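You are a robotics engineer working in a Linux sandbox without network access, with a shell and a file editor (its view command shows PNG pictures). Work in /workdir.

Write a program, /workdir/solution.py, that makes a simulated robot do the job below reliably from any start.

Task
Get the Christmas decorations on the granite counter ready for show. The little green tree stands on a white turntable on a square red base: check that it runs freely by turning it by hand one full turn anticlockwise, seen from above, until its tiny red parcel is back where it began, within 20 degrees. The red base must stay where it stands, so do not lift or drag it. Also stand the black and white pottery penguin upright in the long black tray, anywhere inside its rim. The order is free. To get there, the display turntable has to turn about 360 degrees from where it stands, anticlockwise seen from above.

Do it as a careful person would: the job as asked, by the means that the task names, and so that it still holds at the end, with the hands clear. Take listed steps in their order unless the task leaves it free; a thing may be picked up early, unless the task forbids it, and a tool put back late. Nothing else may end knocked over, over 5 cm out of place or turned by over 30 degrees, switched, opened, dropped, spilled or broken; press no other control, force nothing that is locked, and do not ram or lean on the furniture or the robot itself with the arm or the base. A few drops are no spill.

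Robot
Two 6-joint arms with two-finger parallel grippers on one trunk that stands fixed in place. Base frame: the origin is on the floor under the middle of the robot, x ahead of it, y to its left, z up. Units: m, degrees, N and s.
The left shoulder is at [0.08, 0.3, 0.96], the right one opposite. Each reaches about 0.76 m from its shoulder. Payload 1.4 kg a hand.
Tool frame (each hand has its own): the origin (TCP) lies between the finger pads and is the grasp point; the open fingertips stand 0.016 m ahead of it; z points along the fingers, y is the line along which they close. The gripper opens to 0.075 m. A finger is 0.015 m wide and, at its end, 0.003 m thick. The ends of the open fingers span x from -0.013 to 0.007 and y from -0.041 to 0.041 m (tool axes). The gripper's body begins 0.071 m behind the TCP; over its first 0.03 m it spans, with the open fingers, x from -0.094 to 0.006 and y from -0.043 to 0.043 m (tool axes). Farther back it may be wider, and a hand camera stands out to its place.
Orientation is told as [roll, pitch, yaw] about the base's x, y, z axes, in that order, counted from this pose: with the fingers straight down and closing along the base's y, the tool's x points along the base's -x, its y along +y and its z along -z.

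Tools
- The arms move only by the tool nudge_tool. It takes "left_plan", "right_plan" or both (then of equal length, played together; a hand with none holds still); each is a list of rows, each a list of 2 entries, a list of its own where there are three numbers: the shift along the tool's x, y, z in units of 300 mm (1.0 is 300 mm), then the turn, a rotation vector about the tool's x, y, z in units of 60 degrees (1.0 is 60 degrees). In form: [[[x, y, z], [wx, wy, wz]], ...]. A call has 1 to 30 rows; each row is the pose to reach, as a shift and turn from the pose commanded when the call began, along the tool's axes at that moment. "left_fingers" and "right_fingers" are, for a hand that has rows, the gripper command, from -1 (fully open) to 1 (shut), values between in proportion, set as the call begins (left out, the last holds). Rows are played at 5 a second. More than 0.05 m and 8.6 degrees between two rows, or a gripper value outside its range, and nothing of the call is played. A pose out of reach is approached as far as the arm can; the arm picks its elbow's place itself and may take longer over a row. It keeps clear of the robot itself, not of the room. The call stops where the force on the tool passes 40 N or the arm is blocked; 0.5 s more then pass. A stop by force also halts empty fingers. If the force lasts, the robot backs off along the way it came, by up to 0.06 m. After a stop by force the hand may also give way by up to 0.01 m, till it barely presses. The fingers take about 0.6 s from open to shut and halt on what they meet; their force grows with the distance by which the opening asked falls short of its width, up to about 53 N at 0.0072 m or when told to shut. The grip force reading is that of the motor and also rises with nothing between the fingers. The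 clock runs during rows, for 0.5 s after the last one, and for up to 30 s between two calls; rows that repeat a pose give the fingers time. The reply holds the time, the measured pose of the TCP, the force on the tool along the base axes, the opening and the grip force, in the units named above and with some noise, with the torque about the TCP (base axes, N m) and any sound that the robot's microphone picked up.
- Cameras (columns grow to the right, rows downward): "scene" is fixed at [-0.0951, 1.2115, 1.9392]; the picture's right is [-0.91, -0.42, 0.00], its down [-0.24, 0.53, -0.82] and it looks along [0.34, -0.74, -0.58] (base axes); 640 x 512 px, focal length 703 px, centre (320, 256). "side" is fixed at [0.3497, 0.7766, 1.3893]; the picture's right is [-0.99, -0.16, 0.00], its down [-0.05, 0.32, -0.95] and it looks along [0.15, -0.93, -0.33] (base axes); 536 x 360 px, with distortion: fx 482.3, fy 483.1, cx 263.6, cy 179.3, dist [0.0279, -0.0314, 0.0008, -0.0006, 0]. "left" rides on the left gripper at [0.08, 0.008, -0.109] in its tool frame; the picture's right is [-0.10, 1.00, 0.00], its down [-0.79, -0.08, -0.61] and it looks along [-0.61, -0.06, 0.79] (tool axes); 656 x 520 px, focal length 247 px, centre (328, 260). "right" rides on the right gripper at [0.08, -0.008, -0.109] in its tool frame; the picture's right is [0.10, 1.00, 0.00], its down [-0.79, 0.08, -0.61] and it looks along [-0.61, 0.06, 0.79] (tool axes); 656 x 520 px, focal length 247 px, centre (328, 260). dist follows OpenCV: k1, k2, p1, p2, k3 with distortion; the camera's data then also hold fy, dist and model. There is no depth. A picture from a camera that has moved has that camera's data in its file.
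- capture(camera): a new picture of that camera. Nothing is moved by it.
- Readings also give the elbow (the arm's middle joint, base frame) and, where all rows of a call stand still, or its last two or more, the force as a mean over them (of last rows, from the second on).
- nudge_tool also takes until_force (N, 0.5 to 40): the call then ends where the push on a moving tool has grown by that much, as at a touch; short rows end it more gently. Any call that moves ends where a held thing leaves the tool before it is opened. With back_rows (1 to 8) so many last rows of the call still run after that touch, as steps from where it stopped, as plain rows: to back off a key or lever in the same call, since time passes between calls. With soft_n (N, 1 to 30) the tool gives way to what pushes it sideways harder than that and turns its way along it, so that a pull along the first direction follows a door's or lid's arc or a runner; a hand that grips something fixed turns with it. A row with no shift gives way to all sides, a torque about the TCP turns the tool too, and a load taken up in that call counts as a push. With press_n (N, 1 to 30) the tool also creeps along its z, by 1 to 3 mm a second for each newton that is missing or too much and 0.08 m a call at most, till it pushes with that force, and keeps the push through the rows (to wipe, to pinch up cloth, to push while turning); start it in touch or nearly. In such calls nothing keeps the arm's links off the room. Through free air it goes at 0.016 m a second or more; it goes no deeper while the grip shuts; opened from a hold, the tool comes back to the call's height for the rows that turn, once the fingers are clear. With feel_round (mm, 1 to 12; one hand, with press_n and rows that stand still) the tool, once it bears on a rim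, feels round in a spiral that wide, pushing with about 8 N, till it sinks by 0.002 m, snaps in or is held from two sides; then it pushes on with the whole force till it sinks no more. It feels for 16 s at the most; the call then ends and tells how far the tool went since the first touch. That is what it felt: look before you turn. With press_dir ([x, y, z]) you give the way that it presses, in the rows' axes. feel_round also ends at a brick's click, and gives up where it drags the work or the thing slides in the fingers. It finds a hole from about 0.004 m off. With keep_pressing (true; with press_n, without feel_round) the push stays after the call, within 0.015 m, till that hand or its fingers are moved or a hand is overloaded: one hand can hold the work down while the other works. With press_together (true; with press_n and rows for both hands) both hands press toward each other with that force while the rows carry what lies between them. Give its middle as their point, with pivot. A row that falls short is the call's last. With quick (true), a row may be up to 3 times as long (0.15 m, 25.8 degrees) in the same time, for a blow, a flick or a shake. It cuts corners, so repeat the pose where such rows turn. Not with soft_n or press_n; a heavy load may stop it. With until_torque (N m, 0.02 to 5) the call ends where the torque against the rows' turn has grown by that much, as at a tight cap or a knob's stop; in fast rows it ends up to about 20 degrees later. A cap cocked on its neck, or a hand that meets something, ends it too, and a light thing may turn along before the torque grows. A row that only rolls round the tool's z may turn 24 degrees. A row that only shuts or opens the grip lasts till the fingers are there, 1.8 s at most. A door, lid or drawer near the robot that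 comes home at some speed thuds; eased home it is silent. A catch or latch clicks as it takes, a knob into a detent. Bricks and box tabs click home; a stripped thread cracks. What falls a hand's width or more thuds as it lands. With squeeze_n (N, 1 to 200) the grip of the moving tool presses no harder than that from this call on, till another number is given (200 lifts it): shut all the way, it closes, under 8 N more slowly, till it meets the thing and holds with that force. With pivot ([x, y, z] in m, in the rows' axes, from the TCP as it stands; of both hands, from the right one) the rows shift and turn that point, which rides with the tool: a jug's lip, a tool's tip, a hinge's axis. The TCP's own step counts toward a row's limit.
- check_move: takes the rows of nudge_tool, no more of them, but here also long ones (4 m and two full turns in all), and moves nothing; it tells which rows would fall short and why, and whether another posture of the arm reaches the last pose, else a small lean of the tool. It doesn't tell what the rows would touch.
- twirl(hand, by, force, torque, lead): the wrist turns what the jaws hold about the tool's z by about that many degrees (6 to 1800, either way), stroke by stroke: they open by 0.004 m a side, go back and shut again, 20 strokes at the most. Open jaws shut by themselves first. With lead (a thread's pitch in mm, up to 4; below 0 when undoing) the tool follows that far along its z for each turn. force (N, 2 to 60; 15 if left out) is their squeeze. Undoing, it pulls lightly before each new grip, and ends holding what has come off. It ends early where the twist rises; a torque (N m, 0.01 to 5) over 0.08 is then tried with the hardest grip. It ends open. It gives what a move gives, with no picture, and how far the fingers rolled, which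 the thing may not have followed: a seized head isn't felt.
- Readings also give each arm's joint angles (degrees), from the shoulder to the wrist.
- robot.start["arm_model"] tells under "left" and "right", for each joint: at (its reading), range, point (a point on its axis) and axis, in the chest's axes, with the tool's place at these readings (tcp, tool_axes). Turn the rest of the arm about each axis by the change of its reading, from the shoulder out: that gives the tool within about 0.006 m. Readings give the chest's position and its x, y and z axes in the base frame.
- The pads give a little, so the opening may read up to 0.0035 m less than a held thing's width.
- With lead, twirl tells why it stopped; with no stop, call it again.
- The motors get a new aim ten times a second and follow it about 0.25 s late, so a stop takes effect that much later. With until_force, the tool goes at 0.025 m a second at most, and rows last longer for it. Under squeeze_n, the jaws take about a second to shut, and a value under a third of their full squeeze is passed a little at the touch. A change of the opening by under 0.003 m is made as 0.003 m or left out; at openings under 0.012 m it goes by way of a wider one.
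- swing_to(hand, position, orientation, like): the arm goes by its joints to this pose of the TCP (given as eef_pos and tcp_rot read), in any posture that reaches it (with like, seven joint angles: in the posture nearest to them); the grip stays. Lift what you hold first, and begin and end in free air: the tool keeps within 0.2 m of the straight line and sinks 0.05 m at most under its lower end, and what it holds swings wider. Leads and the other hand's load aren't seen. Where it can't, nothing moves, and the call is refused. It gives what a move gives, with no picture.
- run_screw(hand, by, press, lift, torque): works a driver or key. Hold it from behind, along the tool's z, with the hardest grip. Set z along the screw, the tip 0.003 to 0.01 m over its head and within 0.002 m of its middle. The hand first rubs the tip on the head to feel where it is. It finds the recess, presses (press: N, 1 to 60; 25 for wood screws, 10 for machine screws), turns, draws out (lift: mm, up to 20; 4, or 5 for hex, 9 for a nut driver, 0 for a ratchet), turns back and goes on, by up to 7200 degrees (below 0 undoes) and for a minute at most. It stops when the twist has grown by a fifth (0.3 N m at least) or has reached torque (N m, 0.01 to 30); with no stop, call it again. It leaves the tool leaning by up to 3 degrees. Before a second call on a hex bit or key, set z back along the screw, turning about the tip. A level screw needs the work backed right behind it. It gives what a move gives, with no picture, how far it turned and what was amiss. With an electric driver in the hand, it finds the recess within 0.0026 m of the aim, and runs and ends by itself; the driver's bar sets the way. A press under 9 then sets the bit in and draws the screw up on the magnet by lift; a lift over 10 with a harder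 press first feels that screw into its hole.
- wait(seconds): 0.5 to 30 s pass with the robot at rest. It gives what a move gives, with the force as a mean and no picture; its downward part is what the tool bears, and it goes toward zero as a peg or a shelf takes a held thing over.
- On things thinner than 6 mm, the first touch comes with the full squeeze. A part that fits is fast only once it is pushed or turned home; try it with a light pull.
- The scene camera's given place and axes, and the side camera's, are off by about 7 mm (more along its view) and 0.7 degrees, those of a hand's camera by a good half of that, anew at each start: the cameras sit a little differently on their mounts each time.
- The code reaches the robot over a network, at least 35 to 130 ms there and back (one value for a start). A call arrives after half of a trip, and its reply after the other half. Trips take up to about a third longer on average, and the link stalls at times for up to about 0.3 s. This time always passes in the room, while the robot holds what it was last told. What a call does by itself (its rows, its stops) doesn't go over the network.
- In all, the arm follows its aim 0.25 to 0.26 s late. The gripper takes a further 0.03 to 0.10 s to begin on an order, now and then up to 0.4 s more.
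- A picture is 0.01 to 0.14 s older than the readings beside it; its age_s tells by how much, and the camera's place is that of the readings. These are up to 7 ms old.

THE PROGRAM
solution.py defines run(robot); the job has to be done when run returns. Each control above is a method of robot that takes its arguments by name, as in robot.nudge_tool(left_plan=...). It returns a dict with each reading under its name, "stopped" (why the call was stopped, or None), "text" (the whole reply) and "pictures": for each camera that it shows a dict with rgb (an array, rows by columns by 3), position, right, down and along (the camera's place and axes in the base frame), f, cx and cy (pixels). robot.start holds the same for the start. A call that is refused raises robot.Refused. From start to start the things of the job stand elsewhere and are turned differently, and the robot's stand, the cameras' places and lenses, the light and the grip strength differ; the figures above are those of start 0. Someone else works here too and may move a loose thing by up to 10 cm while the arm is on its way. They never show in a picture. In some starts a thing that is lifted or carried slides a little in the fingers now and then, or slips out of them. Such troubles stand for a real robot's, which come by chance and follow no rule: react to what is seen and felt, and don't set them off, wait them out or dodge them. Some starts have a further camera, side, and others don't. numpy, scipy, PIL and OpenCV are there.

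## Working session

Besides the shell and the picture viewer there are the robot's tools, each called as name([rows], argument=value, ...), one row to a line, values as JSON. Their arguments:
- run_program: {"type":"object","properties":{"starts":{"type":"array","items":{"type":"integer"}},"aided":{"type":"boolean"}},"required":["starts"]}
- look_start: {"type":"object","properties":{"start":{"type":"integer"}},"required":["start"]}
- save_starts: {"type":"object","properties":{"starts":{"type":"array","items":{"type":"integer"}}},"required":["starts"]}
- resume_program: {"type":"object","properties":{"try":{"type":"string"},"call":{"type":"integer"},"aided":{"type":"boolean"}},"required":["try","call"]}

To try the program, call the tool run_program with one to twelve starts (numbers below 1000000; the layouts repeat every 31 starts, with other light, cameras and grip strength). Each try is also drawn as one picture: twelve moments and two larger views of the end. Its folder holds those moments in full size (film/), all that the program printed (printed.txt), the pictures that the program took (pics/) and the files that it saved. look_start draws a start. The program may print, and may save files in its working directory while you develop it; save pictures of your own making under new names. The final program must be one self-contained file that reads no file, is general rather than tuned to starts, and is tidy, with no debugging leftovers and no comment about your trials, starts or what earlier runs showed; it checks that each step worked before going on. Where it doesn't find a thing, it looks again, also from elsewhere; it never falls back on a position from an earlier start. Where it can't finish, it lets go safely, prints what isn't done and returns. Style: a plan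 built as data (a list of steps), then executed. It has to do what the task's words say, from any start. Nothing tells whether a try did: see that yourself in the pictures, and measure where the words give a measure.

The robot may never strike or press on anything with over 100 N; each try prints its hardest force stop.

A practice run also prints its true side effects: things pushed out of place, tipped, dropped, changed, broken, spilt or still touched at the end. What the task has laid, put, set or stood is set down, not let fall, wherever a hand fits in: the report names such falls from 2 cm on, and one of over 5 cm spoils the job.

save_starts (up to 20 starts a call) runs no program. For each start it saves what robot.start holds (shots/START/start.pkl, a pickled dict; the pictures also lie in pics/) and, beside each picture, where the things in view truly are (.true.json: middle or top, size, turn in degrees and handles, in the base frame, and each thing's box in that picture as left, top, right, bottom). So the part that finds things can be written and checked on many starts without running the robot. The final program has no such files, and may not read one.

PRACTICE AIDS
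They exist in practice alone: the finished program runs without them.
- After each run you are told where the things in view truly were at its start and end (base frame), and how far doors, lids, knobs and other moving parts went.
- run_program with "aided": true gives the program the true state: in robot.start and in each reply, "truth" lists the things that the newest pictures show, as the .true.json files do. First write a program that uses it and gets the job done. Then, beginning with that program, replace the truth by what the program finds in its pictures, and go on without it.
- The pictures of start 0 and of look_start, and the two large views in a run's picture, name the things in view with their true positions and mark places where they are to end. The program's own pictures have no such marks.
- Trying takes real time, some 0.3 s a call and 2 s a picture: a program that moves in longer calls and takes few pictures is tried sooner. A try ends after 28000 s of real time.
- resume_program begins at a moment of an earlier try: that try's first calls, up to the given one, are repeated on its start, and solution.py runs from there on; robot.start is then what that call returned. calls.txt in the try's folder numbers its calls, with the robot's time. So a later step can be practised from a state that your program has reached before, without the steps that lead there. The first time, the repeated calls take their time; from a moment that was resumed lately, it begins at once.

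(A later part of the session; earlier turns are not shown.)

```bash
cd /workdir; wc -l src/*; cat src/f_penguin.py src/g_plan.py
```

```text
  126 src/a_geometry.py
  115 src/b_things.py
  302 src/c_vision.py
  187 src/d_arm.py
  115 src/e_turn.py
  392 src/f_penguin.py
   48 src/g_plan.py
 1285 total
# ---------------------------------------------------------------- moving the penguin

# short: by how much the pads stop short of the head's middle; sides: how far from it each open finger is
Grasp = namedtuple("Grasp", "arm azimuth dip short sides roll", defaults=[0])


def gap(thing, pose, middles, radii):
    """The least gap between some balls and the thing's blocks."""
    points, (low, high) = pose.to_local(middles)[..., None, :], np.transpose(thing.blocks, (1, 0, 2))
    outside = np.maximum(low - points, points - high)
    return ((np.linalg.norm(np.maximum(outside, 0), axis=-1) + np.minimum(outside.max(-1), 0)).min(-1) - radii).min()


class Penguin:
    """Takes the penguin by its head, carries it low over the rim and sets it down in the tray."""

    STANCE = "standing"
    WIDE = FULL_OPENING / 2             # clears the beak whichever way it points
    SIDES = [(WIDE, WIDE), (WIDE, 0.029), (0.029, WIDE), (WIDE, 0.024), (0.024, WIDE), (0.026, 0.026)]
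    DIPS = [22, 19, 16, 13, 10, 7, 4, 1, -2, -5]
    ROLLS = [0, 35, -35]                # a rolled hand reaches farther and holds its camera higher
    LEAST_ROOM = -0.0035                # balls and blocks are a little larger than what they stand for
    SHORTS = [0.07, 0.042, 0.032, 0.026, 0.022, 0.019, 0.016, 0.013, 0.01, 0.007, 0.004, 0]
    SHORTEST_HOLD = 0.022               # a grasp that stops any shorter can't hold, but may be worth a closer look
    BEAK_COST = 200                     # how much it counts against a grasp that a finger would bear on the beak
    SQUEEZE = 30
    SHUT = 2 * HEAD_RADIUS - 0.004      # fingers that shut no farther can't flick a slipping head away
    HOVER = 0.037                       # how far above their hold the open fingers pass over the head
    CARRY_HEIGHT = TRAY_RIM + 0.012
    SAG = np.array([0, 1.25, 0.75, 2.65, 0, 0])     # by how much each joint gives under the penguin's weight

    def __init__(self, cell):
        self.cell = cell
        self.arm = self.grasp = None
        self.penguin = self.tray = None
        self.neighbours = {}
        self.spot, self.failed = np.zeros(3), []    # the penguin's place by the tray, and the grasps that failed there
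        self.origin = self.goal = self.in_hand = self.level_hand = None
        self.close_by = self.missing = self.slipped = False

    # ---- choosing the grasp

    def fingers_round(self, grasp):
        """The tool's pose with the head between the open fingers; a level hand takes it a little higher."""
        R = self.penguin.squared().R @ pointing(grasp.azimuth, grasp.dip) @ yaw(grasp.roll)
        head = PAD + [np.interp(grasp.dip, [7, 16], [0.007, 0]), np.subtract(*grasp.sides) / 2, grasp.short]
        return Pose(self.penguin.to_base(HEAD) - R @ head, R)

    def way_in(self, grasp):
        """The stages before the hold, as shifts from it: the hand comes in high, wide of its tight side, and then down."""
        wide = grasp.sides[1] - grasp.sides[0]
        stages = np.array([[-0.11, wide, 0.06], [-0.05, wide, self.HOVER], [0, wide, self.HOVER], [0, 0, self.HOVER]])
        return stages @ (self.penguin.squared().R @ banked(grasp.azimuth, grasp.roll)).T

    def place(self, grasp):
        """Where the way back from the grasp crosses the tray's middle line, but well clear of its ends."""
        start, way = self.tray.to_local(self.penguin.p), heading(grasp.azimuth) @ self.tray.R
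        return self.tray.to_base([np.clip(start[0] - start[1] * way[0] / way[1], -0.11, 0.11), 0, TRAY_FLOOR])

    def way_out(self, grasp):
        across = self.place(grasp) - self.penguin.p
        return np.array([share * across + self.CARRY_HEIGHT * UP for share in np.linspace(0.2, 1, 5)] + [across])

    def obstacles(self):
        counter = self.tray.squared()
        return [(TRAY, self.tray)] + [(thing, counter.carrying(pose)) for thing, pose in self.neighbours.values()]

    def gaps(self, grasp):
        """Each obstacle, with the room that the hand has by it on its way in and out, and the room that the penguin has."""
        finger = FINGER_BALLS + [0, sum(grasp.sides) / 2, 0, 0]
        balls = np.vstack([finger, finger * [1, -1, 1, 1], BODY_BALLS, SIGHT_BALLS])
        stages = [*self.way_in(grasp), np.zeros(3)]
        way_in, way_out = np.linspace(stages[:-1], stages[1:], 5).reshape(-1, 3), self.way_out(grasp)
        hand = self.fingers_round(grasp).to_base(balls[:, :3]) + np.vstack([way_in, way_out])[:, None]
        load = self.penguin.p + 0.04 * UP + way_out
        return [(thing, gap(thing, pose, hand, balls[:, 3]), gap(thing, pose, load, 0.032))
                for thing, pose in self.obstacles()]

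    def in_reach(self, grasp):
        pose = self.fingers_round(grasp)
        return grasp.arm.reaches(pose.shifted(max(0.005 - grasp.short, 0) * heading(grasp.arm.azimuth_to(pose.p))))

    def grasps_from(self, arm, azimuth, sides):
        """The deepest grasp within reach at each dip, down to a dip that takes in the whole head."""
        grasps = []
        for roll in self.ROLLS:
            for dip in self.DIPS:
                ever_deeper = (Grasp(arm, azimuth, dip, short, sides, roll) for short in self.SHORTS)
                deepest = list(takewhile(self.in_reach, ever_deeper))[-1:]
                grasps += deepest
                if deepest and deepest[0].short == 0:
                    break
        return grasps

    def drawback(self, grasp):
        """Grows as a grasp gets tight for room, narrow, stretched, slanted, close to the beak or like one that failed."""
        pose, gaps = self.fingers_round(grasp), self.gaps(grasp)
        if min(hand for _, hand, _ in gaps) < self.LEAST_ROOM:
            return np.inf
        room = sum(2000 * max(0.01 - hand, 0) + 100 * max(0.03 - hand, 0) + 700 * max(-load, 0) for _, hand, load in gaps)
        narrow = 30000 * np.sum(np.subtract(self.WIDE, grasp.sides) ** 2)
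        short = np.interp(grasp.short, [0, 0.013, 0.019, self.SHORTEST_HOLD, self.SHORTS[0]], [0, 9, 30, 60, 780])
        stretch = short - 0.2 * grasp.dip + 20 * np.linalg.norm(pose.p - grasp.arm.pivots[0])
        slant = 0.05 * abs(grasp.azimuth) + 0.05 * abs(grasp.azimuth - grasp.arm.azimuth_to(pose.p))
        roll = 0.6 * abs(grasp.roll) + 15 * (self.close_by and grasp.roll != self.grasp.roll)
        _, aside, ahead = (self.penguin.R @ (BEAK_TIP - HEAD)) @ pose.R
        pinched, brushed = np.maximum(abs(aside) - np.array([HEAD_RADIUS, grasp.sides[int(aside > 0)] - 0.003]), 0)
        beak = (self.BEAK_COST * pinched + 400 * brushed) * (ahead + grasp.short < PAD_CORNER[2])
        alike = [max(15 - abs(grasp.azimuth - other.azimuth) - 2 * abs(grasp.dip - other.dip), 0)
                 for other in self.failed if other.arm is grasp.arm]
        return room + narrow + stretch + slant + roll + beak + sum(alike) + 6 * len(alike) ** 3

    def choose_grasp(self, arms, azimuths=range(-42, 43, 6), openings=SIDES):
        """Take up the best grasp within reach, and tell whether there is one."""
        ways = [way for arm in arms for azimuth in azimuths for way in self.grasps_from(arm, azimuth, openings[0])]
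        best = min((way._replace(sides=sides) for way in ways for sides in openings), key=self.drawback, default=None)
        if best is None or self.drawback(best) == np.inf:
            return False
        self.grasp, self.arm = best, best.arm
        return True

    def take_in(self, view, penguin, tray):
        """Note where everything stands; a neighbour that this picture doesn't show keeps its place by the tray."""
        counter = tray.squared()
        self.tray, self.penguin = tray, penguin
        if np.linalg.norm(counter.to_local(self.penguin.p) - self.spot) > 0.04:
            self.spot, self.failed = counter.to_local(self.penguin.p), []
        for thing, pose in ((DISPLAY, find(view, DISPLAY)), (POST, post_near(view, counter, self.penguin.p))):
            if pose is not None:
                self.neighbours[thing.name] = thing, counter.inverse().carrying(pose)

    def near_lookout(self):
        middle = (self.tray.p + self.place(self.grasp)) / 2
        azimuth = 0.6 * self.arm.azimuth_to(middle)
        lookout = Pose(middle - 0.16 * heading(azimuth) + 0.22 * UP, pointing(azimuth, LOOKOUT_DIP))
        return self.arm.within_reach(lookout, limit=0.1)

    def sight(self, view, tray):
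        penguin = find(view, PENGUIN)
        return penguin and standing_on(view, penguin, tray.squared(), 0)

    def look_over(self, arms, first=()):
        """Look from one place after another till a picture shows the tray, and the penguin within reach."""
        self.missing = True
        for view in self.cell.views(arms, first):
            tray = find(view, TRAY)
            penguin = tray and self.sight(view, tray)
            if penguin:
                self.missing = False
                self.take_in(view, penguin, tray)
                if self.choose_grasp(arms):
                    return
        raise Trouble(f"can't find the penguin {self.STANCE} within reach")

    def look(self, within):
        _, self.penguin = self.arm.look_at(PENGUIN, self.penguin, within)

    # ---- steps

    def survey(self):
        """Look over the counter, then again from closer with the hand that will take the penguin."""
        self.look_over([self.cell.right, self.cell.left])
        self.look_over([self.arm], first=[self.near_lookout()])

    def approach(self):
        """Come up over the head in stages, keeping grasp and goal in step with where the readings put the penguin."""
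        arm, first_seen, tray = self.arm, self.penguin, self.tray
        self.close_by, self.origin = True, None
        stages = [(20, 0.055 if self.failed else 0.038, [-12, -6, 0, 6, 12], np.inf),
                  (0, CLOSE, [0], np.inf), (0, 0.018, [0], self.SHORTEST_HOLD)]
        for stage, (least_dip, within, swerves, shortest) in enumerate(stages):
            grasp = self.grasp._replace(dip=max(self.grasp.dip, least_dip))
            arm.steer(self.fingers_round(grasp).shifted(self.way_in(grasp)[stage]), opening=sum(grasp.sides), pace=0.015)
            self.look(within)
            self.tray = self.penguin.squared().carrying(first_seen.squared().inverse().carrying(tray))
            if not self.choose_grasp([arm], np.add(grasp.azimuth, swerves), [grasp.sides]) or self.grasp.short > shortest:
                raise Trouble(f"the penguin is out of the {arm.side} arm's reach")
        drift = self.penguin.p - first_seen.p
        self.goal = tray.to_base(self.tray.to_local(self.place(self.grasp))) + drift * [0.7, 0.7, 1]

    def reach_head(self):
        """Lower the fingers round the head. Small steps stick and jump, so a miss is mended by coming down anew."""
        arm, aim = self.arm, self.fingers_round(self.grasp)
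        wanted = aim.to_local(self.penguin.to_base(HEAD))
        for tolerance in (0.005, 0.006, 0.007, 0.008):
            arm.steer(aim.shifted(self.way_in(self.grasp)[-1]), aim, pace=0.008)
            if np.linalg.norm(arm.within_reach(aim).p - arm.tool.p) > 0.016:
                raise Trouble("something holds the hand back")
            self.look(within=0.015)
            head = arm.tool.to_local(self.penguin.to_base(HEAD))
            off_pads = np.linalg.norm(np.maximum(head - PAD_CORNER, 0)[::2])
            if np.all(np.abs(head - wanted) < tolerance) and off_pads < 0.0095:
                self.origin = self.penguin.p
                return
            aim = aim.shifted(0.6 * arm.tool.R @ (head - wanted))
        raise Trouble("can't get the fingers round the penguin's head")

    def grip(self):
        arm = self.arm
        self.in_hand, self.level_hand = arm.tool.inverse().carrying(self.penguin), arm.tool.R
        arm.set_fingers(self.SHUT, squeeze_n=self.SQUEEZE)
        self.look_at_load()

    def lift(self):
        self.bring_foot(self.origin + self.CARRY_HEIGHT * UP, aside=0.04, below=0.006, pace=0.01)

    def carry(self):
        """Cross the rim in one even move."""
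        self.bring_foot(np.r_[self.goal[:2], self.origin[2] + self.CARRY_HEIGHT], aside=0.014, below=0.02, pace=0.022)

    def set_down(self):
        """Lower the penguin till the hand sinks no more, and let the tray take its whole weight."""
        self.arm.steer(self.hand_for(self.goal), sag=self.SAG, pace=0.006)
        self.lower()
        self.look_at_load()
        if self.penguin.p[2] - self.goal[2] > 0.011:
            raise Trouble("the penguin doesn't come to rest where it should")

    def let_go(self):
        arm = self.arm
        if self.in_hand is not None:
            arm.set_fingers(max(sum(self.grasp.sides), arm.opening + 0.012))
            self.in_hand = None
        above = arm.tool.shifted(self.HOVER * banked(self.grasp.azimuth, self.grasp.roll) @ UP)
        arm.steer(above, above.shifted(0.02 * UP - 0.06 * heading(self.grasp.azimuth)), pace=0.012)
        self.close_by = False

    def check_tray(self, margin=0.02):
        view, (penguin, tray) = self.cell.seek([PENGUIN, TRAY], [self.arm])
        penguin = standing_on(view, penguin, tray, TRAY_FLOOR)
        if penguin is None or np.any(np.abs(tray.to_local(penguin.p)[:2]) > TRAY_INSIDE - margin):
            raise Trouble("the penguin doesn't stand well inside the rim")
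        print(f"The penguin stands in the tray, {1000 * abs(tray.to_local(penguin.p)[1]):.0f} mm from its middle line.")

    def check_landing(self):
        """A penguin that has slipped out over the tray may stay there if it stands with even its feet clear of the rim."""
        self.check_tray(margin=FOOT[:, 0].max())

    def put_back(self):
        """Set the penguin down where it stood, or else straight below."""
        self.goal = self.origin
        if not attempt([self.carry]):
            self.goal = np.r_[self.penguin.p[:2], self.origin[2]]
        if self.holding():
            self.set_down()

    def withdraw(self):
        if self.close_by and self.origin is None:
            self.failed.append(self.grasp)
        if self.holding():
            attempt([self.put_back])
        self.slipped = self.in_hand is not None and not self.holding()
        if self.close_by:
            self.let_go()
        self.cell.park_all()

    # ---- the penguin in the hand

    def holding(self):
        return self.in_hand is not None and self.arm.opening > self.SHUT + 0.002

    def look_at_load(self):
        """Find how the penguin hangs in the fingers; if the picture doesn't tell, it hangs as before."""
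        if not self.holding():
            raise Trouble("the penguin is not in the fingers")
        tool = self.arm.tool
        expected = tool.carrying(self.in_hand)
        self.penguin = follow(self.arm.look(), PENGUIN, expected, shift=(0.003, 0.003, 0.006), lean=2) or expected
        self.in_hand = tool.inverse().carrying(self.penguin)

    def hand_for(self, foot):
        """The tool's pose that puts the penguin's foot there, with the hand turned as when it took hold."""
        return self.arm.within_reach(Pose(foot - self.level_hand @ self.in_hand.p, self.level_hand))

    def bring_foot(self, foot, aside, below, pace):
        """Move the penguin till its foot is seen there, or no farther aside or below than given."""
        miss = np.zeros(3)
        for _ in range(3):
            goal = self.hand_for(foot)
            self.arm.steer(goal.shifted(-miss), sag=self.SAG, pace=pace)
            miss += self.arm.tool.p - goal.p
            self.look_at_load()
            error = self.penguin.p - foot
            if np.all(np.abs(error[:2]) < aside) and -below < error[2] < 0.025:
                return
        raise Trouble("can't bring the penguin to where it has to go")

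    def lower(self):
        arm, stalls = self.arm, 0
        for _ in range(20):
            height = arm.tool.p[2]
            arm.move(arm.aim.shifted(-0.005 * UP))
            stalls = stalls + 1 if height - arm.tool.p[2] < 0.0015 else 0
            if stalls == 2:
                break
        arm.move(arm.within_reach(arm.tool))


class FallenPenguin(Penguin):
    """Takes a penguin that has toppled by its head, so lightly that it swings upright as it rises."""

    STANCE = "lying"
    SIDES = [(side, side) for side in (Penguin.WIDE, 0.032, 0.027)]
    DIPS = [72, 65, 58, 52, 47, 43, 39, 35, 31]
    LEAST_ROOM = -0.03
    SHORTS = [0.009, 0.004, 0]
    BEAK_COST = 1500
    SQUEEZE, LEAST_SQUEEZE = 12, 5

    def __init__(self, cell):
        super().__init__(cell)
        self.axis = None

    # ---- choosing the grasp

    def fingers_round(self, grasp):
        """The hand is rolled so that its fingers close across the penguin's axis."""
        _, aside, ahead = pointing(grasp.azimuth, grasp.dip).T
        across = normalised(np.cross(self.axis, ahead))
        across *= np.sign(across @ aside)
        R = np.column_stack([np.cross(across, ahead), across, ahead])
        return Pose(self.penguin.to_base(HEAD) - R @ (PAD + [0, 0, grasp.short]), R)

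    def way_in(self, grasp):
        return np.outer([-0.09, -0.065, -0.04], pointing(grasp.azimuth, grasp.dip)[:, 2])

    def place(self, grasp):
        middle = self.tray.to_local(self.penguin.to_base(HEAD / 2))
        return self.tray.to_base([np.clip(middle[0], -0.11, 0.11), 0, TRAY_FLOOR])

    def way_out(self, grasp):
        return np.array([HEAD])

    def obstacles(self):
        return super().obstacles() + [(FALLEN_PENGUIN, self.penguin)]

    def grasps_from(self, arm, azimuth, sides):
        grasps = (Grasp(arm, azimuth, dip, short, sides) for dip in self.DIPS for short in self.SHORTS)
        return [grasp for grasp in filter(self.in_reach, grasps)
                if arm.reaches(self.fingers_round(grasp).shifted(self.way_in(grasp)[0]))]

    def sight(self, view, tray):
        penguin = lying_by(view, tray)
        self.axis = penguin and penguin.R[:, 2]
        return penguin

    def look(self, within):
        """The tray is kept in step with where the readings put the penguin."""
        before, self.penguin = self.penguin, track(self.arm.look(), FALLEN_PENGUIN, self.penguin, within)
        self.tray = self.tray.shifted(self.penguin.to_base(HEAD) - before.to_base(HEAD))

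    # ---- steps

    def approach(self):
        self.close_by, self.origin = True, None
        for stage, within in zip(self.way_in(self.grasp), (0.04, CLOSE, CLOSE)):
            self.arm.steer(self.fingers_round(self.grasp).shifted(stage), opening=sum(self.grasp.sides), pace=0.015)
            self.look(within)

    def lift(self):
        """Raise the head over the tray; if the penguin doesn't swing down there, ease the grip and try again."""
        arm, head, place = self.arm, self.in_hand.to_base(HEAD), self.place(self.grasp)
        azimuth, self.origin = 0.6 * arm.azimuth_to(place), None
        steep, level = (Pose(place + HEAD + self.CARRY_HEIGHT * UP - R @ head, R)
                        for R in (pointing(azimuth, 38), pointing(azimuth, 0)))
        for squeeze in (self.SQUEEZE, self.LEAST_SQUEEZE):
            arm.steer(steep, sag=self.SAG, pace=0.012)
            arm.set_fingers(self.SHUT, squeeze_n=squeeze)
            arm.steer(level, sag=self.SAG, pace=0.012)
            hanging = self.hanging(head, level.R.T @ yaw(azimuth + 90 - bearing(self.in_hand.R[1])))
            in_hand = arm.tool.inverse().carrying(hanging.pose)
            dip = np.degrees(np.arctan2(-in_hand.R[2, 2], -in_hand.R[0, 2]))
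            if hanging.quality > 0.4 and -20 < dip < 55:
                self.in_hand, self.level_hand = in_hand, pointing(azimuth, np.clip(dip, 2, 42))
                self.grasp, self.origin, self.goal = self.grasp._replace(azimuth=azimuth), place, place
                return
        raise Trouble("the penguin doesn't swing upright")

    def hanging(self, head, upright):
        """The penguin as it is seen to hang, given its head's place and its upright axes in the tool frame."""
        view, swings = self.arm.look(), [turn(np.radians([0, angle, 0])) @ upright for angle in range(-48, 49, 12)]
        guesses = [self.arm.tool.carrying(Pose(head - swing @ HEAD, swing)) for swing in swings]
        return max((fit(view, PENGUIN, guess, (14, 9, 6, 4, 3, 2, 2), lean=10) for guess in guesses), key=merit)

    def put_back(self):
        """A penguin that hasn't swung upright is laid down as it lay."""
        if self.origin is None:
            self.arm.steer(self.fingers_round(self.grasp), pace=0.012)
        else:
            super().put_back()


# ---------------------------------------------------------------- the plan

# A job is taken up while its goal is open and `when` holds; `back_off` follows whether or not it worked.
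Job = namedtuple("Job", "goal steps back_off when", defaults=[lambda: True])
ROUNDS = 10


def make_plan(cell):
    turntable, penguin, fallen = Turntable(cell), Penguin(cell), FallenPenguin(cell)
    return [
        Job("turn the turntable one full turn anticlockwise",
            steps=[turntable.find_display, turntable.reach_tree, turntable.turn_round, turntable.check_base],
            back_off=turntable.withdraw),
        Job("stand the penguin in the tray",
            steps=[penguin.survey, penguin.approach, penguin.reach_head, penguin.grip, penguin.lift,
                   penguin.carry, penguin.set_down, penguin.let_go, penguin.check_tray],
            back_off=penguin.withdraw),
        Job("stand the penguin in the tray",
            steps=[penguin.check_landing],
            back_off=cell.park_all, when=lambda: penguin.slipped),
        Job("stand the penguin in the tray",
            steps=[fallen.survey, fallen.approach, fallen.reach_head, fallen.grip, fallen.lift,
                   fallen.carry, fallen.set_down, fallen.let_go, fallen.check_tray],
            back_off=fallen.withdraw, when=lambda: penguin.missing),
    ]


def attempt(steps):
    for step in steps:
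        try:
            step()
        except Trouble as trouble:
            print(f"{step.__name__.replace('_', ' ').capitalize()}: {trouble}.")
            return False
    return True


def run(robot):
    plan = make_plan(Cell(robot))
    open_goals = {job.goal for job in plan}
    for job in plan * ROUNDS:
        if job.goal in open_goals and job.when():
            if attempt(job.steps):
                open_goals.remove(job.goal)
            if not (attempt([job.back_off]) or attempt([job.back_off])):
                break
    for goal in sorted(open_goals):
        print(f"Not done: {goal}.")
```

```bash
cd /workdir; cat src/a_geometry.py src/b_things.py src/c_vision.py
```

```text
"""Turn the little tree's turntable once round and stand the penguin in the tray.

The arm's own readings are only good to a few centimetres, so every contact is guided by the
camera on the same hand: the outline of each thing's shape is fitted to its picture.
Lengths are in metres and angles in degrees.
"""
from collections import namedtuple
from itertools import takewhile

import cv2
import numpy as np
from scipy.ndimage import map_coordinates
from scipy.optimize import least_squares
from scipy.spatial.transform import Rotation


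class Trouble(Exception):
    """A step did not have the result that it should have."""


# ---------------------------------------------------------------- geometry

UP = np.array([0.0, 0.0, 1.0])
FINGERS_DOWN = np.diag([-1.0, 1.0, -1.0])
PER_DEGREE = 0.005      # the shift that counts as much as a turn by one degree


class Pose(namedtuple("Pose", "p R")):
    """A frame: its origin p, and its axes as the columns of R."""

    def to_base(self, points):
        return self.p + np.asarray(points) @ self.R.T

    def to_local(self, points):
        return (np.asarray(points) - self.p) @ self.R

    def shifted(self, by):
        return Pose(self.p + by, self.R)

    def toward(self, other, share):
        return Pose(self.p + share * (other.p - self.p), turn(share * turn_between(self.R, other.R)) @ self.R)

    def distance(self, other):
        return max(np.linalg.norm(other.p - self.p), PER_DEGREE * np.degrees(np.linalg.norm(turn_between(self.R, other.R))))

    def carrying(self, inner):
        """The pose of something whose pose in this frame is `inner`."""
        return Pose(self.to_base(inner.p), self.R @ inner.R)

    def inverse(self):
        return Pose(-self.p @ self.R, self.R.T)

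    def spun(self, angle):
        """The frame, turned about its own z axis."""
        return Pose(self.p, self.R @ yaw(angle))

    def squared(self):
        """The frame, spun to face the way that the robot does."""
        return self.spun(-bearing(self.R[:, 0]))


def turn(vector):
    return Rotation.from_rotvec(vector).as_matrix()


def turn_between(first, second):
    return Rotation.from_matrix(second @ first.T).as_rotvec()


def yaw(angle):
    return turn(np.radians(angle) * UP)


def heading(angle):
    return np.array([np.cos(np.radians(angle)), np.sin(np.radians(angle)), 0.0])


def bearing(vector):
    return np.degrees(np.arctan2(vector[1], vector[0]))


def wrap(angle):
    return (angle + 180) % 360 - 180


def normalised(vectors):
    return vectors / (np.linalg.norm(vectors, axis=-1, keepdims=True) + 1e-12)


def tool_axes(angles):
    return Rotation.from_euler("xyz", angles, degrees=True).as_matrix() @ FINGERS_DOWN


def pointing(azimuth, dip):
    """Tool axes with the fingers toward azimuth, dip below the level, and the camera beneath."""
    return tool_axes([0, dip - 90, azimuth])


def banked(azimuth, roll):
    """The axes ahead, aside and up, facing azimuth and rolled about the first."""
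    return yaw(azimuth) @ turn(np.radians([roll, 0, 0]))


def lathe(profile, corners=36):
    spokes = np.array([heading(a) for a in np.arange(corners) * 360 / corners])
    return np.vstack([radius * spokes + height * UP for radius, height in profile])


def rounded_plate(half_x, half_y, radius, height):
    corners = lathe([(radius, height)], 16) @ yaw(11.25).T
    return corners + np.sign(corners) * [half_x - radius, half_y - radius, 0]


def ball(radius, height):
    angles = np.radians(np.linspace(-90, 90, 17))
    return lathe(zip(radius * np.cos(angles), height + radius * np.sin(angles)), 24)


def grid(xs, ys, zs):
    return np.array([[x, y, z] for x in xs for y in ys for z in zs], float)


def both_sides(points):
    return np.vstack([points, np.asarray(points) * [1, -1, 1]])


# ---------------------------------------------------------------- what the things look like

# parts:  convex pieces, each with the colour in which its outline shows; on one axis, later ones hide earlier ones
# probes: points that must (True) or must not (False) have a colour; those of a round thing
#         are given with x along the line of sight
# anchor: a point that has the first probes' colour, and the pixel stride of the search for it
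# repeat: the turn about its axis after which the thing's outline is the same again
# blocks: boxes, by two opposite corners, that the hand has to keep out of
Thing = namedtuple("Thing", "name parts probes anchor stride round repeat blocks")

COUNTER_HEIGHT = 0.934
COUNTER_TOP = grid(np.linspace(0.58, 0.8, 16), np.linspace(-0.3, 0.5, 60), [COUNTER_HEIGHT])

DISC_TOP = 0.0578
DISC = lathe([(0.055, 0.052), (0.055, DISC_TOP)], 48)
CONES = [(0.0328, 0.0696, 0.125), (0.026, 0.0997, 0.1435), (0.0173, 0.1276, 0.160)]  # radius, foot, tip
TREE = [lathe([(radius, foot), (0, tip)], 48) for radius, foot, tip in CONES]
RED_BASE = np.vstack([rounded_plate(0.0594, 0.0594, 0.003, 0.0082), rounded_plate(0.0594, 0.0594, 0.003, 0.047),
                      rounded_plate(0.0585, 0.0585, 0.0021, 0.0491), rounded_plate(0.0565, 0.0565, 0.0005, 0.05)])
DISPLAY = Thing(
    "tree display",
    parts=[(RED_BASE, "red"), (DISC, "white")] + [(cone, "green") for cone in TREE],
    probes=[(both_sides([[0, 0.021, 0.076], [0, 0.008, 0.085], [0, 0.015, 0.105], [0, 0.008, 0.133]]), "green", True),
            (both_sides([[0, 0.042, 0.085], [0, 0.034, 0.11], [0, 0.023, 0.14], [0, 0.004, 0.175]]), "green", False),
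            (grid([-0.058], [-0.04, 0, 0.04], [0.015, 0.035]), "red", True),
            (grid([-0.046], [-0.012, 0, 0.012], [DISC_TOP]), "red", False),
            (grid([-0.046], [-0.012, 0, 0.012], [DISC_TOP]), "green", False)],
    anchor=[0, 0, 0.09], stride=4, round=True, repeat=90,
    blocks=[([-half, -half, 0], [half, half, top]) for half, top in ((0.072, 0.08), (0.042, 0.12), (0.028, 0.17))])

# The parcels' corners, in the turntable's frame with the red one on its x axis.
PARCELS = {"red": grid([0.0315, 0.045], [-0.006, 0.006], [DISC_TOP, 0.0695]),
           "gold": grid([-0.028, -0.018], [0.030, 0.040], [DISC_TOP, 0.0665])}

# The penguin faces along its x axis.
HEAD_RADIUS = 0.0202
HEAD = np.array([0, 0, 0.1008])
BEAK_TIP = np.array([0.033, 0, 0.0995])
BEAK = np.vstack([grid([0.02], [-0.004, 0.004], [0.0955, 0.1035]), BEAK_TIP])
BODY = lathe([(0.0225, 0), (0.0278, 0.008), (0.0295, 0.02), (0.0303, 0.04),
              (0.0278, 0.055), (0.0254, 0.068), (0.0189, 0.083)])
BELLY = both_sides([[0.0252, 0.0102, 0.0626], [0.0276, 0.015, 0.0387], [0.0293, 0.0079, 0.0204],
                    [0.0279, 0.003, 0.0656], [0.0338, 0.003, 0.0403], [0.0305, 0.003, 0.0193]])
WING = np.vstack([lathe([(1, 0)], 8) * size + middle for size, middle in (
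    ([0.0027, 0.002, 0], [0, 0.0258, 0.0735]), ([0.0033, 0.0013, 0], [0, 0.038, 0.0512]),
    ([0.0027, 0.0029, 0], [0, 0.0365, 0.028]))])
FOOT = grid([0.014, 0.036], [0.005, 0.02], [0.0015, 0.0065])
SCARF = lathe([(0.0224, 0.081), (0.0224, 0.0881), (0.017, 0.0881)], 24).reshape(3, 24, 3)[:, :4].reshape(-1, 3)
PENGUIN = Thing(
    "penguin",
    parts=[(BODY, "glossy"), (ball(HEAD_RADIUS, HEAD[2]), "glossy"), (WING, "glossy"), (WING * [1, -1, 1], "glossy"),
           (BELLY, "white"), (BEAK, None), (FOOT, None), (FOOT * [1, -1, 1], None)]
    + [(SCARF @ yaw(angle).T, "red") for angle in range(0, 360, 45)],
    probes=[(both_sides([[-0.021, 0.004, 0.0835], [-0.017, 0.012, 0.0835], [-0.011, 0.017, 0.0835],
                         [-0.006, 0.0195, 0.0845]]), "red", True),
            (both_sides([[0, 0.025, 0.0845], [0, 0.028, 0.0845]]), "red", False),
            (both_sides([[-0.022, 0.01, 0.071], [-0.016, 0.006, 0.098]]), "red", False),
            (both_sides([[0, 0.012, 0.1], [0, 0.007, 0.112]]), "pied", True),
            (grid([0], [-0.018, 0, 0.018], [0.02, 0.035, 0.05]), "pied", True),
            (both_sides([[0, 0.004, 0.131], [0, 0.021, 0.12], [0, 0.028, 0.1], [0, 0.035, 0.085],
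                         [0, 0.046, 0.06], [0, 0.04, 0.015]]), "pied", False)],
    anchor=[-0.021, 0, 0.0835], stride=2, round=True, repeat=360, blocks=[])

# Lying in the black tray it has next to no outline, and is known by its scarf, belly, feet and beak.
FALLEN_PENGUIN = PENGUIN._replace(
    name="fallen penguin",
    parts=[(points, colour or "orange") for points, colour in PENGUIN.parts],
    blocks=[([-0.033, -0.036, 0], [0.036, 0.036, 0.06])])

TRAY_FLOOR, TRAY_RIM = 0.004, 0.022
TRAY_INSIDE = np.array([0.193, 0.053])
TRAY = Thing(
    "tray",
    parts=[(np.vstack([rounded_plate(0.194, 0.055, 0.014, 0.001), rounded_plate(0.2, 0.06, 0.02, 0.02),
                       rounded_plate(0.2, 0.06, 0.02, TRAY_RIM)]), "black")],
    probes=[(grid(np.linspace(-0.15, 0.15, 5), [-0.025, 0.025], [0.011]), "black", True),
            (grid(np.linspace(-0.18, 0.18, 7), [-0.05, 0.05], [0.011]), "black", True),
            (grid([-0.185, 0.185], [-0.04, 0, 0.04], [0.011]), "black", True),
            (grid(np.linspace(-0.18, 0.18, 9), [-0.09], [0.011]), "black", False),
            (grid(np.linspace(-0.18, 0.18, 9), [0.09], [0.011]), "black", False),
            (grid([-0.23, 0.23], [-0.04, 0, 0.04], [0.011]), "black", False)],
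    anchor=[0, 0, 0.011], stride=7, round=False, repeat=180,
    blocks=[([-1, -1, -1], [1, 1, 0]), ([-0.2, -0.06, 0], [0.2, 0.06, TRAY_FLOOR]),
            ([-0.208, -0.068, 0], [0.208, -0.045, TRAY_RIM]), ([-0.208, 0.045, 0], [0.208, 0.068, TRAY_RIM]),
            ([-0.208, -0.068, 0], [-0.185, 0.068, TRAY_RIM]), ([0.185, -0.068, 0], [0.208, 0.068, TRAY_RIM])])

# The front of an upright that divides the shelves behind the tray; its x axis points into them.
POST_SIDE = 0.0235
POST = Thing(
    "shelves' post",
    parts=[(grid([0], [-POST_SIDE, POST_SIDE], [0, 0.32]), "wood")],
    probes=[(grid([0], [-0.016, 0, 0.016], [0.008, 0.02, 0.04, 0.08, 0.14, 0.2]), "wood", True),
            (grid([0], [-0.034], [0.015, 0.05, 0.09, 0.14, 0.2]), "wood", False),
            (grid([0], [0.034], [0.015, 0.05, 0.09, 0.14, 0.2]), "wood", False),
            (grid([0], [-0.016, 0, 0.016], [-0.008, -0.02]), "wood", False)],
    anchor=[0, 0, 0.04], stride=4, round=False, repeat=360, blocks=[([-0.008, -POST_SIDE, 0], [0.3, POST_SIDE, 0.4])])

# A finger's outline as its hand's camera sees it, in the tool frame with the gripper shut.
FINGER_EDGE = np.array([[-0.0399, 0, -0.0348], [-0.0177, 0, 0.0001], [-0.0049, 0, 0.0144], [0.0053, 0, 0.0142],
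                        [0.0069, 0.0021, 0.0133], [0.0084, 0.0061, -0.0159], [0.0089, 0.0202, -0.0508]])
FINGER = np.vstack([FINGER_EDGE, grid([-0.06, 0.011], [0, 0.028], [-0.062])])
GRIPPER_BODY = grid([-0.094, 0.012], [-0.045, 0.045], [-0.058, -0.14])
PAD = np.array([-0.003, 0, 0.001])      # the middle of the finger pads
PAD_CORNER = FINGER_EDGE[3]             # their foremost corner on the camera's side

# The hand as balls, each a middle and a radius: one finger of the shut gripper; the body with the wrist,
# the body's corners and the camera; and the camera's line of sight to what is between the fingers.
FINGER_BALLS = np.array([[0, 0, 0.012, 0.004], [0, 0, -0.002, 0.005], [0, 0, -0.016, 0.007],
                         [-0.008, 0, -0.033, 0.013], [-0.015, 0, -0.051, 0.02], [-0.015, 0, -0.062, 0.02]])
BODY_BALLS = np.array([[-0.04, 0, -0.09, 0.048], [-0.03, 0, -0.16, 0.05], [-0.03, 0, -0.23, 0.05]]
                      + [[x, side * y, z, radius] for side in (1, -1) for x, y, z, radius in
                         ((0, 0.032, -0.085, 0.016), (-0.078, 0.032, -0.085, 0.016), (0.085, 0.008, -0.115, 0.02))])
SIGHT_BALLS = np.linspace([0.07, 0, -0.095, 0.003], [0.03, 0, -0.03, 0.012], 4)


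# ---------------------------------------------------------------- seeing

Sighting = namedtuple("Sighting", "pose quality length")     # the share of the outline that fits, and its length


def ramp(values, low, high):
    return np.clip((values - low) / (high - low), 0, 1)


class View:
    """A picture, taken from a camera whose axes are the picture's right, down and along."""

    def __init__(self, picture, camera, in_front=()):
        self.camera = camera
        self.focal = picture["f"]
        self.centre = np.array([picture["cx"], picture["cy"]]) - 0.5
        self.rgb = np.asarray(picture["rgb"])[..., :3].astype(np.float32)
        self.size = np.array(self.rgb.shape[1::-1])
        self.hidden = cv2.dilate(self.silhouette(in_front), np.ones((7, 7), np.uint8)) > 0
        r, g, b = cv2.split(cv2.GaussianBlur(self.rgb, (0, 0), 0.7))
        log_r, log_g, log_b = np.log([r + 10, g + 10, b + 10])
        warmth, wood = self.against_granite(r - b), self.against_granite((r + g) / 2 - b / 2)
        white = ramp(b / np.median(g[~self.hidden]), 1.3, 2.2) * ramp(log_b - log_r, -0.65, -0.45)
        red, green = ramp(log_r - 2 * log_g + log_b, 0.2, 0.55), ramp(log_g - log_r, 0, 0.2)
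        black = ramp(warmth, 0.85, 0.5) * (1 - green)
        self.colours = {"red": red, "green": green, "black": black, "pied": np.maximum(black, white) * (1 - red),
                        "wood": ramp(cv2.GaussianBlur(wood, (0, 0), 1.5), 1.2, 1.7),
                        "gold": ramp(log_g - log_b, 0.35, 0.6) * ramp(log_r - log_g, -0.1, 0.05)}
        self.contrasts = {"red": [np.maximum(r - 2 * g + b, 0)], "green": [np.maximum(2 * g - r - b, 0)], "white": [b],
                          "grey": [b - r], "orange": [r - b], "black": [40 * ramp(warmth, 0.95, 0.35)], "wood": [30 * wood],
                          "glossy": [np.maximum(70 * ramp(warmth, 1.3, 0), 50 * white), -25 * log_r]}

    def against_granite(self, tint):
        """A tint in units of the granite's, which is never taken to be warmer than the picture at large."""
        granite = self.project(COUNTER_TOP)
        granite = self.pick(tint, granite[self.shows(granite)])
        return tint / max(min(np.percentile(values, 60) for values in (tint, granite) if values.size > 30), 10)

    def project(self, points):
        local = self.camera.to_local(points)
        return self.centre + self.focal * local[..., :2] / np.maximum(local[..., 2:], 1e-3)

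    def rays(self, pixels):
        return normalised(np.column_stack([(pixels - self.centre) / self.focal, np.ones(len(pixels))]) @ self.camera.R.T)

    def silhouette(self, solids):
        mask = np.zeros(self.size[::-1], np.uint8)
        for solid in solids:
            cv2.fillConvexPoly(mask, cv2.convexHull(np.round(self.project(solid)).astype(np.int32)), 1)
        return mask

    def pick(self, image, pixels):
        index = np.clip(np.round(pixels).astype(int), 0, self.size - 1)
        return image[index[..., 1], index[..., 0]]

    def shows(self, pixels, border=0):
        return ((pixels > border) & (pixels < self.size - 1 - border)).all(-1) & ~self.pick(self.hidden, pixels)

    def edges(self, colour, pixels, normals, reach):
        """Where the colour falls off most within reach along each normal, and how steeply."""
        steps = np.arange(-reach - 2.5, reach + 2.51, 0.5)
        line = pixels[:, None] + steps[:, None] * normals[:, None]
        values = [map_coordinates(image, [line[..., 1], line[..., 0]], order=1, mode="nearest")
                  for image in self.contrasts[colour]]
        kernel = np.array([0.3, 0.7, 1, 1, 0, -1, -1, -0.7, -0.3]) / 3
        fall = np.lib.stride_tricks.sliding_window_view(values, len(kernel), axis=-1).dot(kernel).max(0)
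        steps = steps[4:-4]
        best = np.argmax((fall * np.exp(-0.5 * (steps / (1.5 * reach)) ** 2))[:, 1:-1], axis=1) + 1
        before, peak, after = (fall[np.arange(len(pixels)), best + k] for k in (-1, 0, 1))
        offset = steps[best] + 0.5 * np.clip(0.5 * (before - after) / np.minimum(before - 2 * peak + after, -1e-6), -1, 1)
        return pixels + normals * offset[:, None], peak


def calibrate(picture, tool, opening):
    """The hand camera's true pose in the tool frame, from where the open fingers appear in it."""
    axes = Rotation.from_matrix(np.array([picture[key] for key in ("right", "down", "along")]).T).as_matrix()
    view = View(picture, Pose(tool.to_local(picture["position"]), tool.R.T @ axes))
    counts = [14, 5, 3, 2, 7, 16]
    points = np.vstack([a + (b - a) * (np.arange(n)[:, None] + 0.5) / n
                        for a, b, n in zip(FINGER_EDGE, FINGER_EDGE[1:], counts)])
    points = both_sides(points + [0, opening / 2, 0])
    tangents = both_sides(np.repeat(np.diff(FINGER_EDGE, axis=0), counts, axis=0))
    outward = np.repeat([1, -1], sum(counts))[:, None]
    spread = np.repeat([0.006, 0.012], 3)

    def seen(model, change):
        return view.project(Pose(change[:3], turn(change[3:])).to_base(model))

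    change = np.zeros(6)
    for reach in (22, 16, 10, 6, 4, 3, 2, 2):
        pixels = seen(points, change)
        normals = normalised(seen(points + 0.01 * tangents, change) - pixels)[:, ::-1] * [1, -1] * outward
        targets, strength = view.edges("grey", pixels, normals, reach)
        clear = strength > 15
        change = least_squares(lambda x: np.r_[((seen(points, x) - targets) * normals).sum(1)[clear], x / spread],
                               change, loss="cauchy", f_scale=0.3 * reach, x_scale=1e-3).x
    if np.mean(clear & (np.linalg.norm(targets - pixels, axis=1) < 1)) < 0.5:
        return view.camera
    fingers = Pose(change[:3], turn(change[3:]))
    return Pose(fingers.to_local(view.camera.p), fingers.R.T @ view.camera.R)


def outline(view, thing, pose):
    """The thing's visible outline: for each part its colour, points on it and outward normals."""
    eye = pose.to_local(view.camera.p)
    parts = sorted(thing.parts, key=lambda part: round(part[0].mean(0) @ np.minimum(eye, [np.inf, np.inf, 0]), 6))
    labels = np.full(view.size[::-1], -1, np.int8)
    hulls = []
    for k, (points, _) in enumerate(parts):
        pixels = np.clip(view.project(pose.to_base(points)), -3000, 3000)
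        order = cv2.convexHull(pixels.astype(np.float32), returnPoints=False)[:, 0]
        cv2.fillConvexPoly(labels, np.round(pixels[order] * 16).astype(np.int32), k, shift=4)
        hulls.append((points[order], pixels[order]))
    for k, (points, corners) in enumerate(hulls):
        colour = parts[k][1]
        sides = np.roll(corners, -1, axis=0) - corners
        lengths = np.linalg.norm(sides, axis=1) + 1e-9
        starts = np.r_[0, np.cumsum(lengths)]
        marks = np.arange(1.5, starts[-1], 3.0)
        side = np.searchsorted(starts, marks, "right") - 1
        share = ((marks - starts[side]) / lengths[side])[:, None]
        samples = points[side] + share * (np.roll(points, -1, axis=0) - points)[side]
        pixels = view.project(pose.to_base(samples))
        normals = normalised(sides[side])[:, ::-1] * [1, -1]
        normals *= np.sign(((pixels - corners.mean(0)) * normals).sum(1))[:, None]
        beyond = view.pick(labels, pixels + 2 * normals)
        alike = [i for i, part in enumerate(parts) if part[1] == colour]
        keep = (view.shows(pixels, 4) & (view.pick(labels, pixels - 1.5 * normals) == k)
                & (beyond < k) & ~np.isin(beyond, alike))
        if colour and keep.any():
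            yield colour, samples[keep], normals[keep]


def fit(view, thing, guess, reaches, shift=0.02, lean=4.0, spin=10.0):
    """Lay the thing's outline on the picture's edges, about within shift, lean and spin of the guess."""
    spread = np.r_[np.broadcast_to(shift, 3), np.radians([lean, lean, spin])]
    change, quality = np.zeros(6), 0.0

    def posed(x):
        return Pose(guess.p + x[:3], guess.R @ turn(x[3:]))

    def misfit(x):
        return ((view.project(posed(x).to_base(points)) - targets) * normals).sum(1)

    for reach in reaches:
        found = [(samples, out, *view.edges(colour, view.project(posed(change).to_base(samples)), out, reach))
                 for colour, samples, out in outline(view, thing, posed(change))]
        if sum(len(part[0]) for part in found) < 20:
            return Sighting(guess, 0.0, 0.0)
        points, normals, targets, strength = (np.concatenate(column) for column in zip(*found))
        clear = strength > 6
        for _ in range(4):
            error = misfit(change)
            slope = np.stack([(misfit(change + 1e-6 * e) - error) / 1e-6 for e in np.eye(6)], axis=1)
            weight = clear / (1 + (error / (0.3 * reach)) ** 2) / max(1, 0.5 * reach) ** 2
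            change = change - np.linalg.solve(slope.T @ (weight[:, None] * slope) + np.diag(spread ** -2.0),
                                              slope.T @ (weight * error) + change / spread ** 2)
        quality = np.mean(clear & (np.abs(error) < 1.5))
    pose = posed(change)
    return Sighting(pose, quality, len(points) * np.linalg.norm(pose.to_base(thing.anchor) - view.camera.p))


def facing(rays, axis):
    """Frames with z along the axis and x as nearly along each ray as can be."""
    across = normalised(np.cross(axis, rays))
    return np.stack([np.cross(across, axis), across, np.broadcast_to(axis, across.shape)], axis=-1)


def likeness(view, thing, origins, frames):
    """From 0 to 1 for each pose: how well the colours at the thing's probes agree."""
    score = np.ones(len(origins))
    for k, (points, colour, wanted) in enumerate(thing.probes):
        pixels = view.project(origins[:, None] + points @ frames.transpose(0, 2, 1))
        shown = view.shows(pixels)
        agree = view.pick(view.colours[colour], pixels)
        agree = np.where(shown, agree if wanted else 1 - agree, 0.3 if k == 0 else 0.6)
        score *= agree.mean(1)
    return score


def likeness_at(view, thing, pose):
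    ray = pose.to_base(thing.anchor) - view.camera.p
    frames = facing(ray[None], pose.R[:, 2]) if thing.round else pose.R[None]
    return likeness(view, thing, pose.p[None], frames)[0]


def candidates(view, thing, near, within):
    """The few poses on the counter whose colours agree best."""
    usable = (view.colours[thing.probes[0][1]] > 0.5) & ~view.hidden
    rays = view.rays(np.argwhere(usable[::thing.stride, ::thing.stride])[:, ::-1] * thing.stride)
    ranges = 0.09 * 1.05 ** np.arange(44)
    anchors = view.camera.p + rays[:, None] * ranges[:, None]
    ray, step = np.nonzero((np.abs(anchors[..., 2] - thing.anchor[2] - COUNTER_HEIGHT) < 0.025 + 0.08 * ranges)
                           & (np.linalg.norm((anchors - near)[..., :2], axis=-1) < within + 0.03))
    if not len(ray):
        return []
    choices = [facing(rays[ray], UP)] if thing.round else \
        [np.broadcast_to(yaw(a), (len(ray), 3, 3)) for a in range(0, thing.repeat, 10)]
    origins = [anchors[ray, step] - frames @ thing.anchor for frames in choices]
    scores = np.concatenate([likeness(view, thing, *each) for each in zip(origins, choices)])
    origins, frames, best = np.concatenate(origins), np.concatenate(choices), []
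    while len(best) < 3 and scores.max() > 0.12:
        k = np.argmax(scores)
        best.append(Pose(origins[k], frames[k]))
        scores[np.linalg.norm(origins - origins[k], axis=1) < 0.03] = 0
    return best


def merit(sighting):
    return sighting.length * sighting.quality ** 2


def track(view, thing, expected, within):
    """The pose of a thing that is turned as expected but may seem shifted, going by its outline alone."""
    shifts = grid(*[np.linspace(-0.6, 0.6, 3) * within] * 3)
    best = max((fit(view, thing, expected.shifted(shift), (14, 9, 6, 4, 3, 2, 2), lean=2, spin=4)
                for shift in shifts), key=merit)
    if best.quality < 0.26:
        raise Trouble(f"the {thing.name} is no longer where it was")
    return best.pose


def follow(view, thing, expected, **leeway):
    """The thing's pose if it is very nearly where it is expected, or None; a doubtful outline needs the right colours."""
    pose, quality, _ = max((fit(view, thing, expected, wide + (9, 6, 4, 3, 2, 2), **leeway) for wide in ((), (20, 14))),
                           key=lambda s: s.quality)
    return pose if quality > 0.6 or (quality > 0.3 and likeness_at(view, thing, pose) > 0.12) else None


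def find(view, thing, near=UP, within=np.inf):
    """The thing's pose, sought all over the picture or within a distance of a point, or None."""
    trials = [(spin, (10, 7, 5, 3, 2)) for spin in range(0, thing.repeat, 30)] if thing.round else \
        [(0, wide + (9, 6, 4, 3, 2)) for wide in ((), (16, 12))]
    sightings = [fit(view, thing, pose.spun(spin), reaches, spin=15)
                 for pose in candidates(view, thing, near, within) for spin, reaches in trials]
    sightings = [s for s in sightings if s.quality > 0.4 and likeness_at(view, thing, s.pose) > 0.15]
    if not sightings:
        return None
    return max(sightings, key=lambda s: merit(s) * likeness_at(view, thing, s.pose)).pose


def parcel_angle(view, display):
    """The red parcel's bearing on the display, from both parcels against the disc and the tree, or None."""
    tree = view.silhouette([display.to_base(cone) for cone in TREE]) > 0
    backdrop = cv2.erode(view.silhouette([display.to_base(DISC)]) | tree, np.ones((3, 3), np.uint8)) & ~view.hidden
    eye = display.to_local(view.camera.p)
    angles = np.arange(0, 360, 1.5)
    score = np.zeros(len(angles))
    for colour, parcel in PARCELS.items():
        before = (backdrop * (2 * view.colours[colour] - 1)).astype(np.float32)
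        behind = before * ~tree
        for k, angle in enumerate(angles):
            corners = parcel @ yaw(angle).T
            middle = corners.mean(0)
            evidence = before if (eye - middle)[:2] @ middle[:2] > 0 else behind
            mask = view.silhouette([display.to_base(corners)])
            score[k] += cv2.mean(evidence, mask)[0] * cv2.countNonZero(mask)
    if score.max() < 0.15 * (0.012 * view.focal / np.linalg.norm(eye)) ** 2:
        return None
    best = angles[np.argmax(score)]
    offsets = wrap(angles - best)
    return best + np.average(offsets, weights=np.maximum(score - 0.8 * score.max(), 0) * (abs(offsets) < 30))


def standing_on(view, penguin, plane, height):
    """The penguin fitted anew as standing at a height in the plane's frame, which fixes its range, or None."""
    eye, head = plane.to_local(view.camera.p), plane.to_local(penguin.to_base(HEAD))
    foot = eye + (head - eye) * (height + HEAD[2] - eye[2]) / (head[2] - eye[2]) - HEAD
    guess = Pose(plane.to_base(foot), plane.R @ yaw(bearing(plane.R.T @ penguin.R[:, 0])))
    pose, quality, _ = fit(view, PENGUIN, guess, (4, 3, 2, 2), shift=(0.02, 0.02, 0.001), lean=1)
    return pose if quality > 0.3 else None


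def lying_by(view, tray):
    """The penguin lying in or by the tray, or None; it is sought in every direction from the largest patches of scarf."""
    _, _, sizes, patches = cv2.connectedComponentsWithStats(((view.colours["red"] > 0.5) & ~view.hidden).astype(np.uint8))
    eye, rays = tray.to_local(view.camera.p), view.rays(patches) @ tray.R
    ranges = (0.05 - eye[2]) / rays[:, 2]
    scarves, areas = eye + rays * ranges[:, None], sizes[:, cv2.CC_STAT_AREA] * (ranges / view.focal) ** 2
    likely = (ranges > 0) & (areas < 0.001) & np.all(np.abs(scarves[:, :2]) < [0.22, 0.15], axis=1)
    frames = [(scarves[k], facing(rays[k], heading(angle)))
              for k in sorted(np.flatnonzero(likely), key=areas.item)[-3:] for angle in range(0, 360, 20)]
    guesses = [tray.carrying(Pose(scarf - R @ PENGUIN.anchor, R @ yaw(spin)))
               for scarf, R in frames for spin in range(0, 360, 40)]
    rough = [fit(view, FALLEN_PENGUIN, guess, (10, 6, 4), shift=0.01, lean=8, spin=15) for guess in guesses]
    fine = [fit(view, FALLEN_PENGUIN, sighting.pose, (9, 6, 4, 3, 2, 2), lean=8, spin=15)
            for sighting in sorted(rough, key=merit)[-12:]]
    fine = [sighting for sighting in fine if sighting.quality > 0.52]
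    return max(fine, key=merit).pose if fine else None


def post_near(view, counter, point):
    """The upright on the counter within a hand's length of the point, or None; in doubt, it is taken to be the nearer."""
    sightings = []
    for ahead in np.linspace(-0.12, 0.12, 9):
        feet = counter.to_base(counter.to_local(point) * [1, 1, 0] + grid([ahead], np.arange(-0.15, 0.15, 0.005), [0]))
        guess = Pose(feet[np.argmax(likeness(view, POST, feet, np.broadcast_to(counter.R, (len(feet), 3, 3))))], counter.R)
        sightings.append(fit(view, POST, guess, (9, 6, 4, 3, 2, 2), shift=(0.02, 0.02, 0.001), lean=2, spin=1))
    best = max(sightings, key=lambda s: s.quality - 2 * s.pose.p[0])
    return best.pose if best.quality > 0.7 and likeness_at(view, POST, best.pose) > 0.15 else None
```

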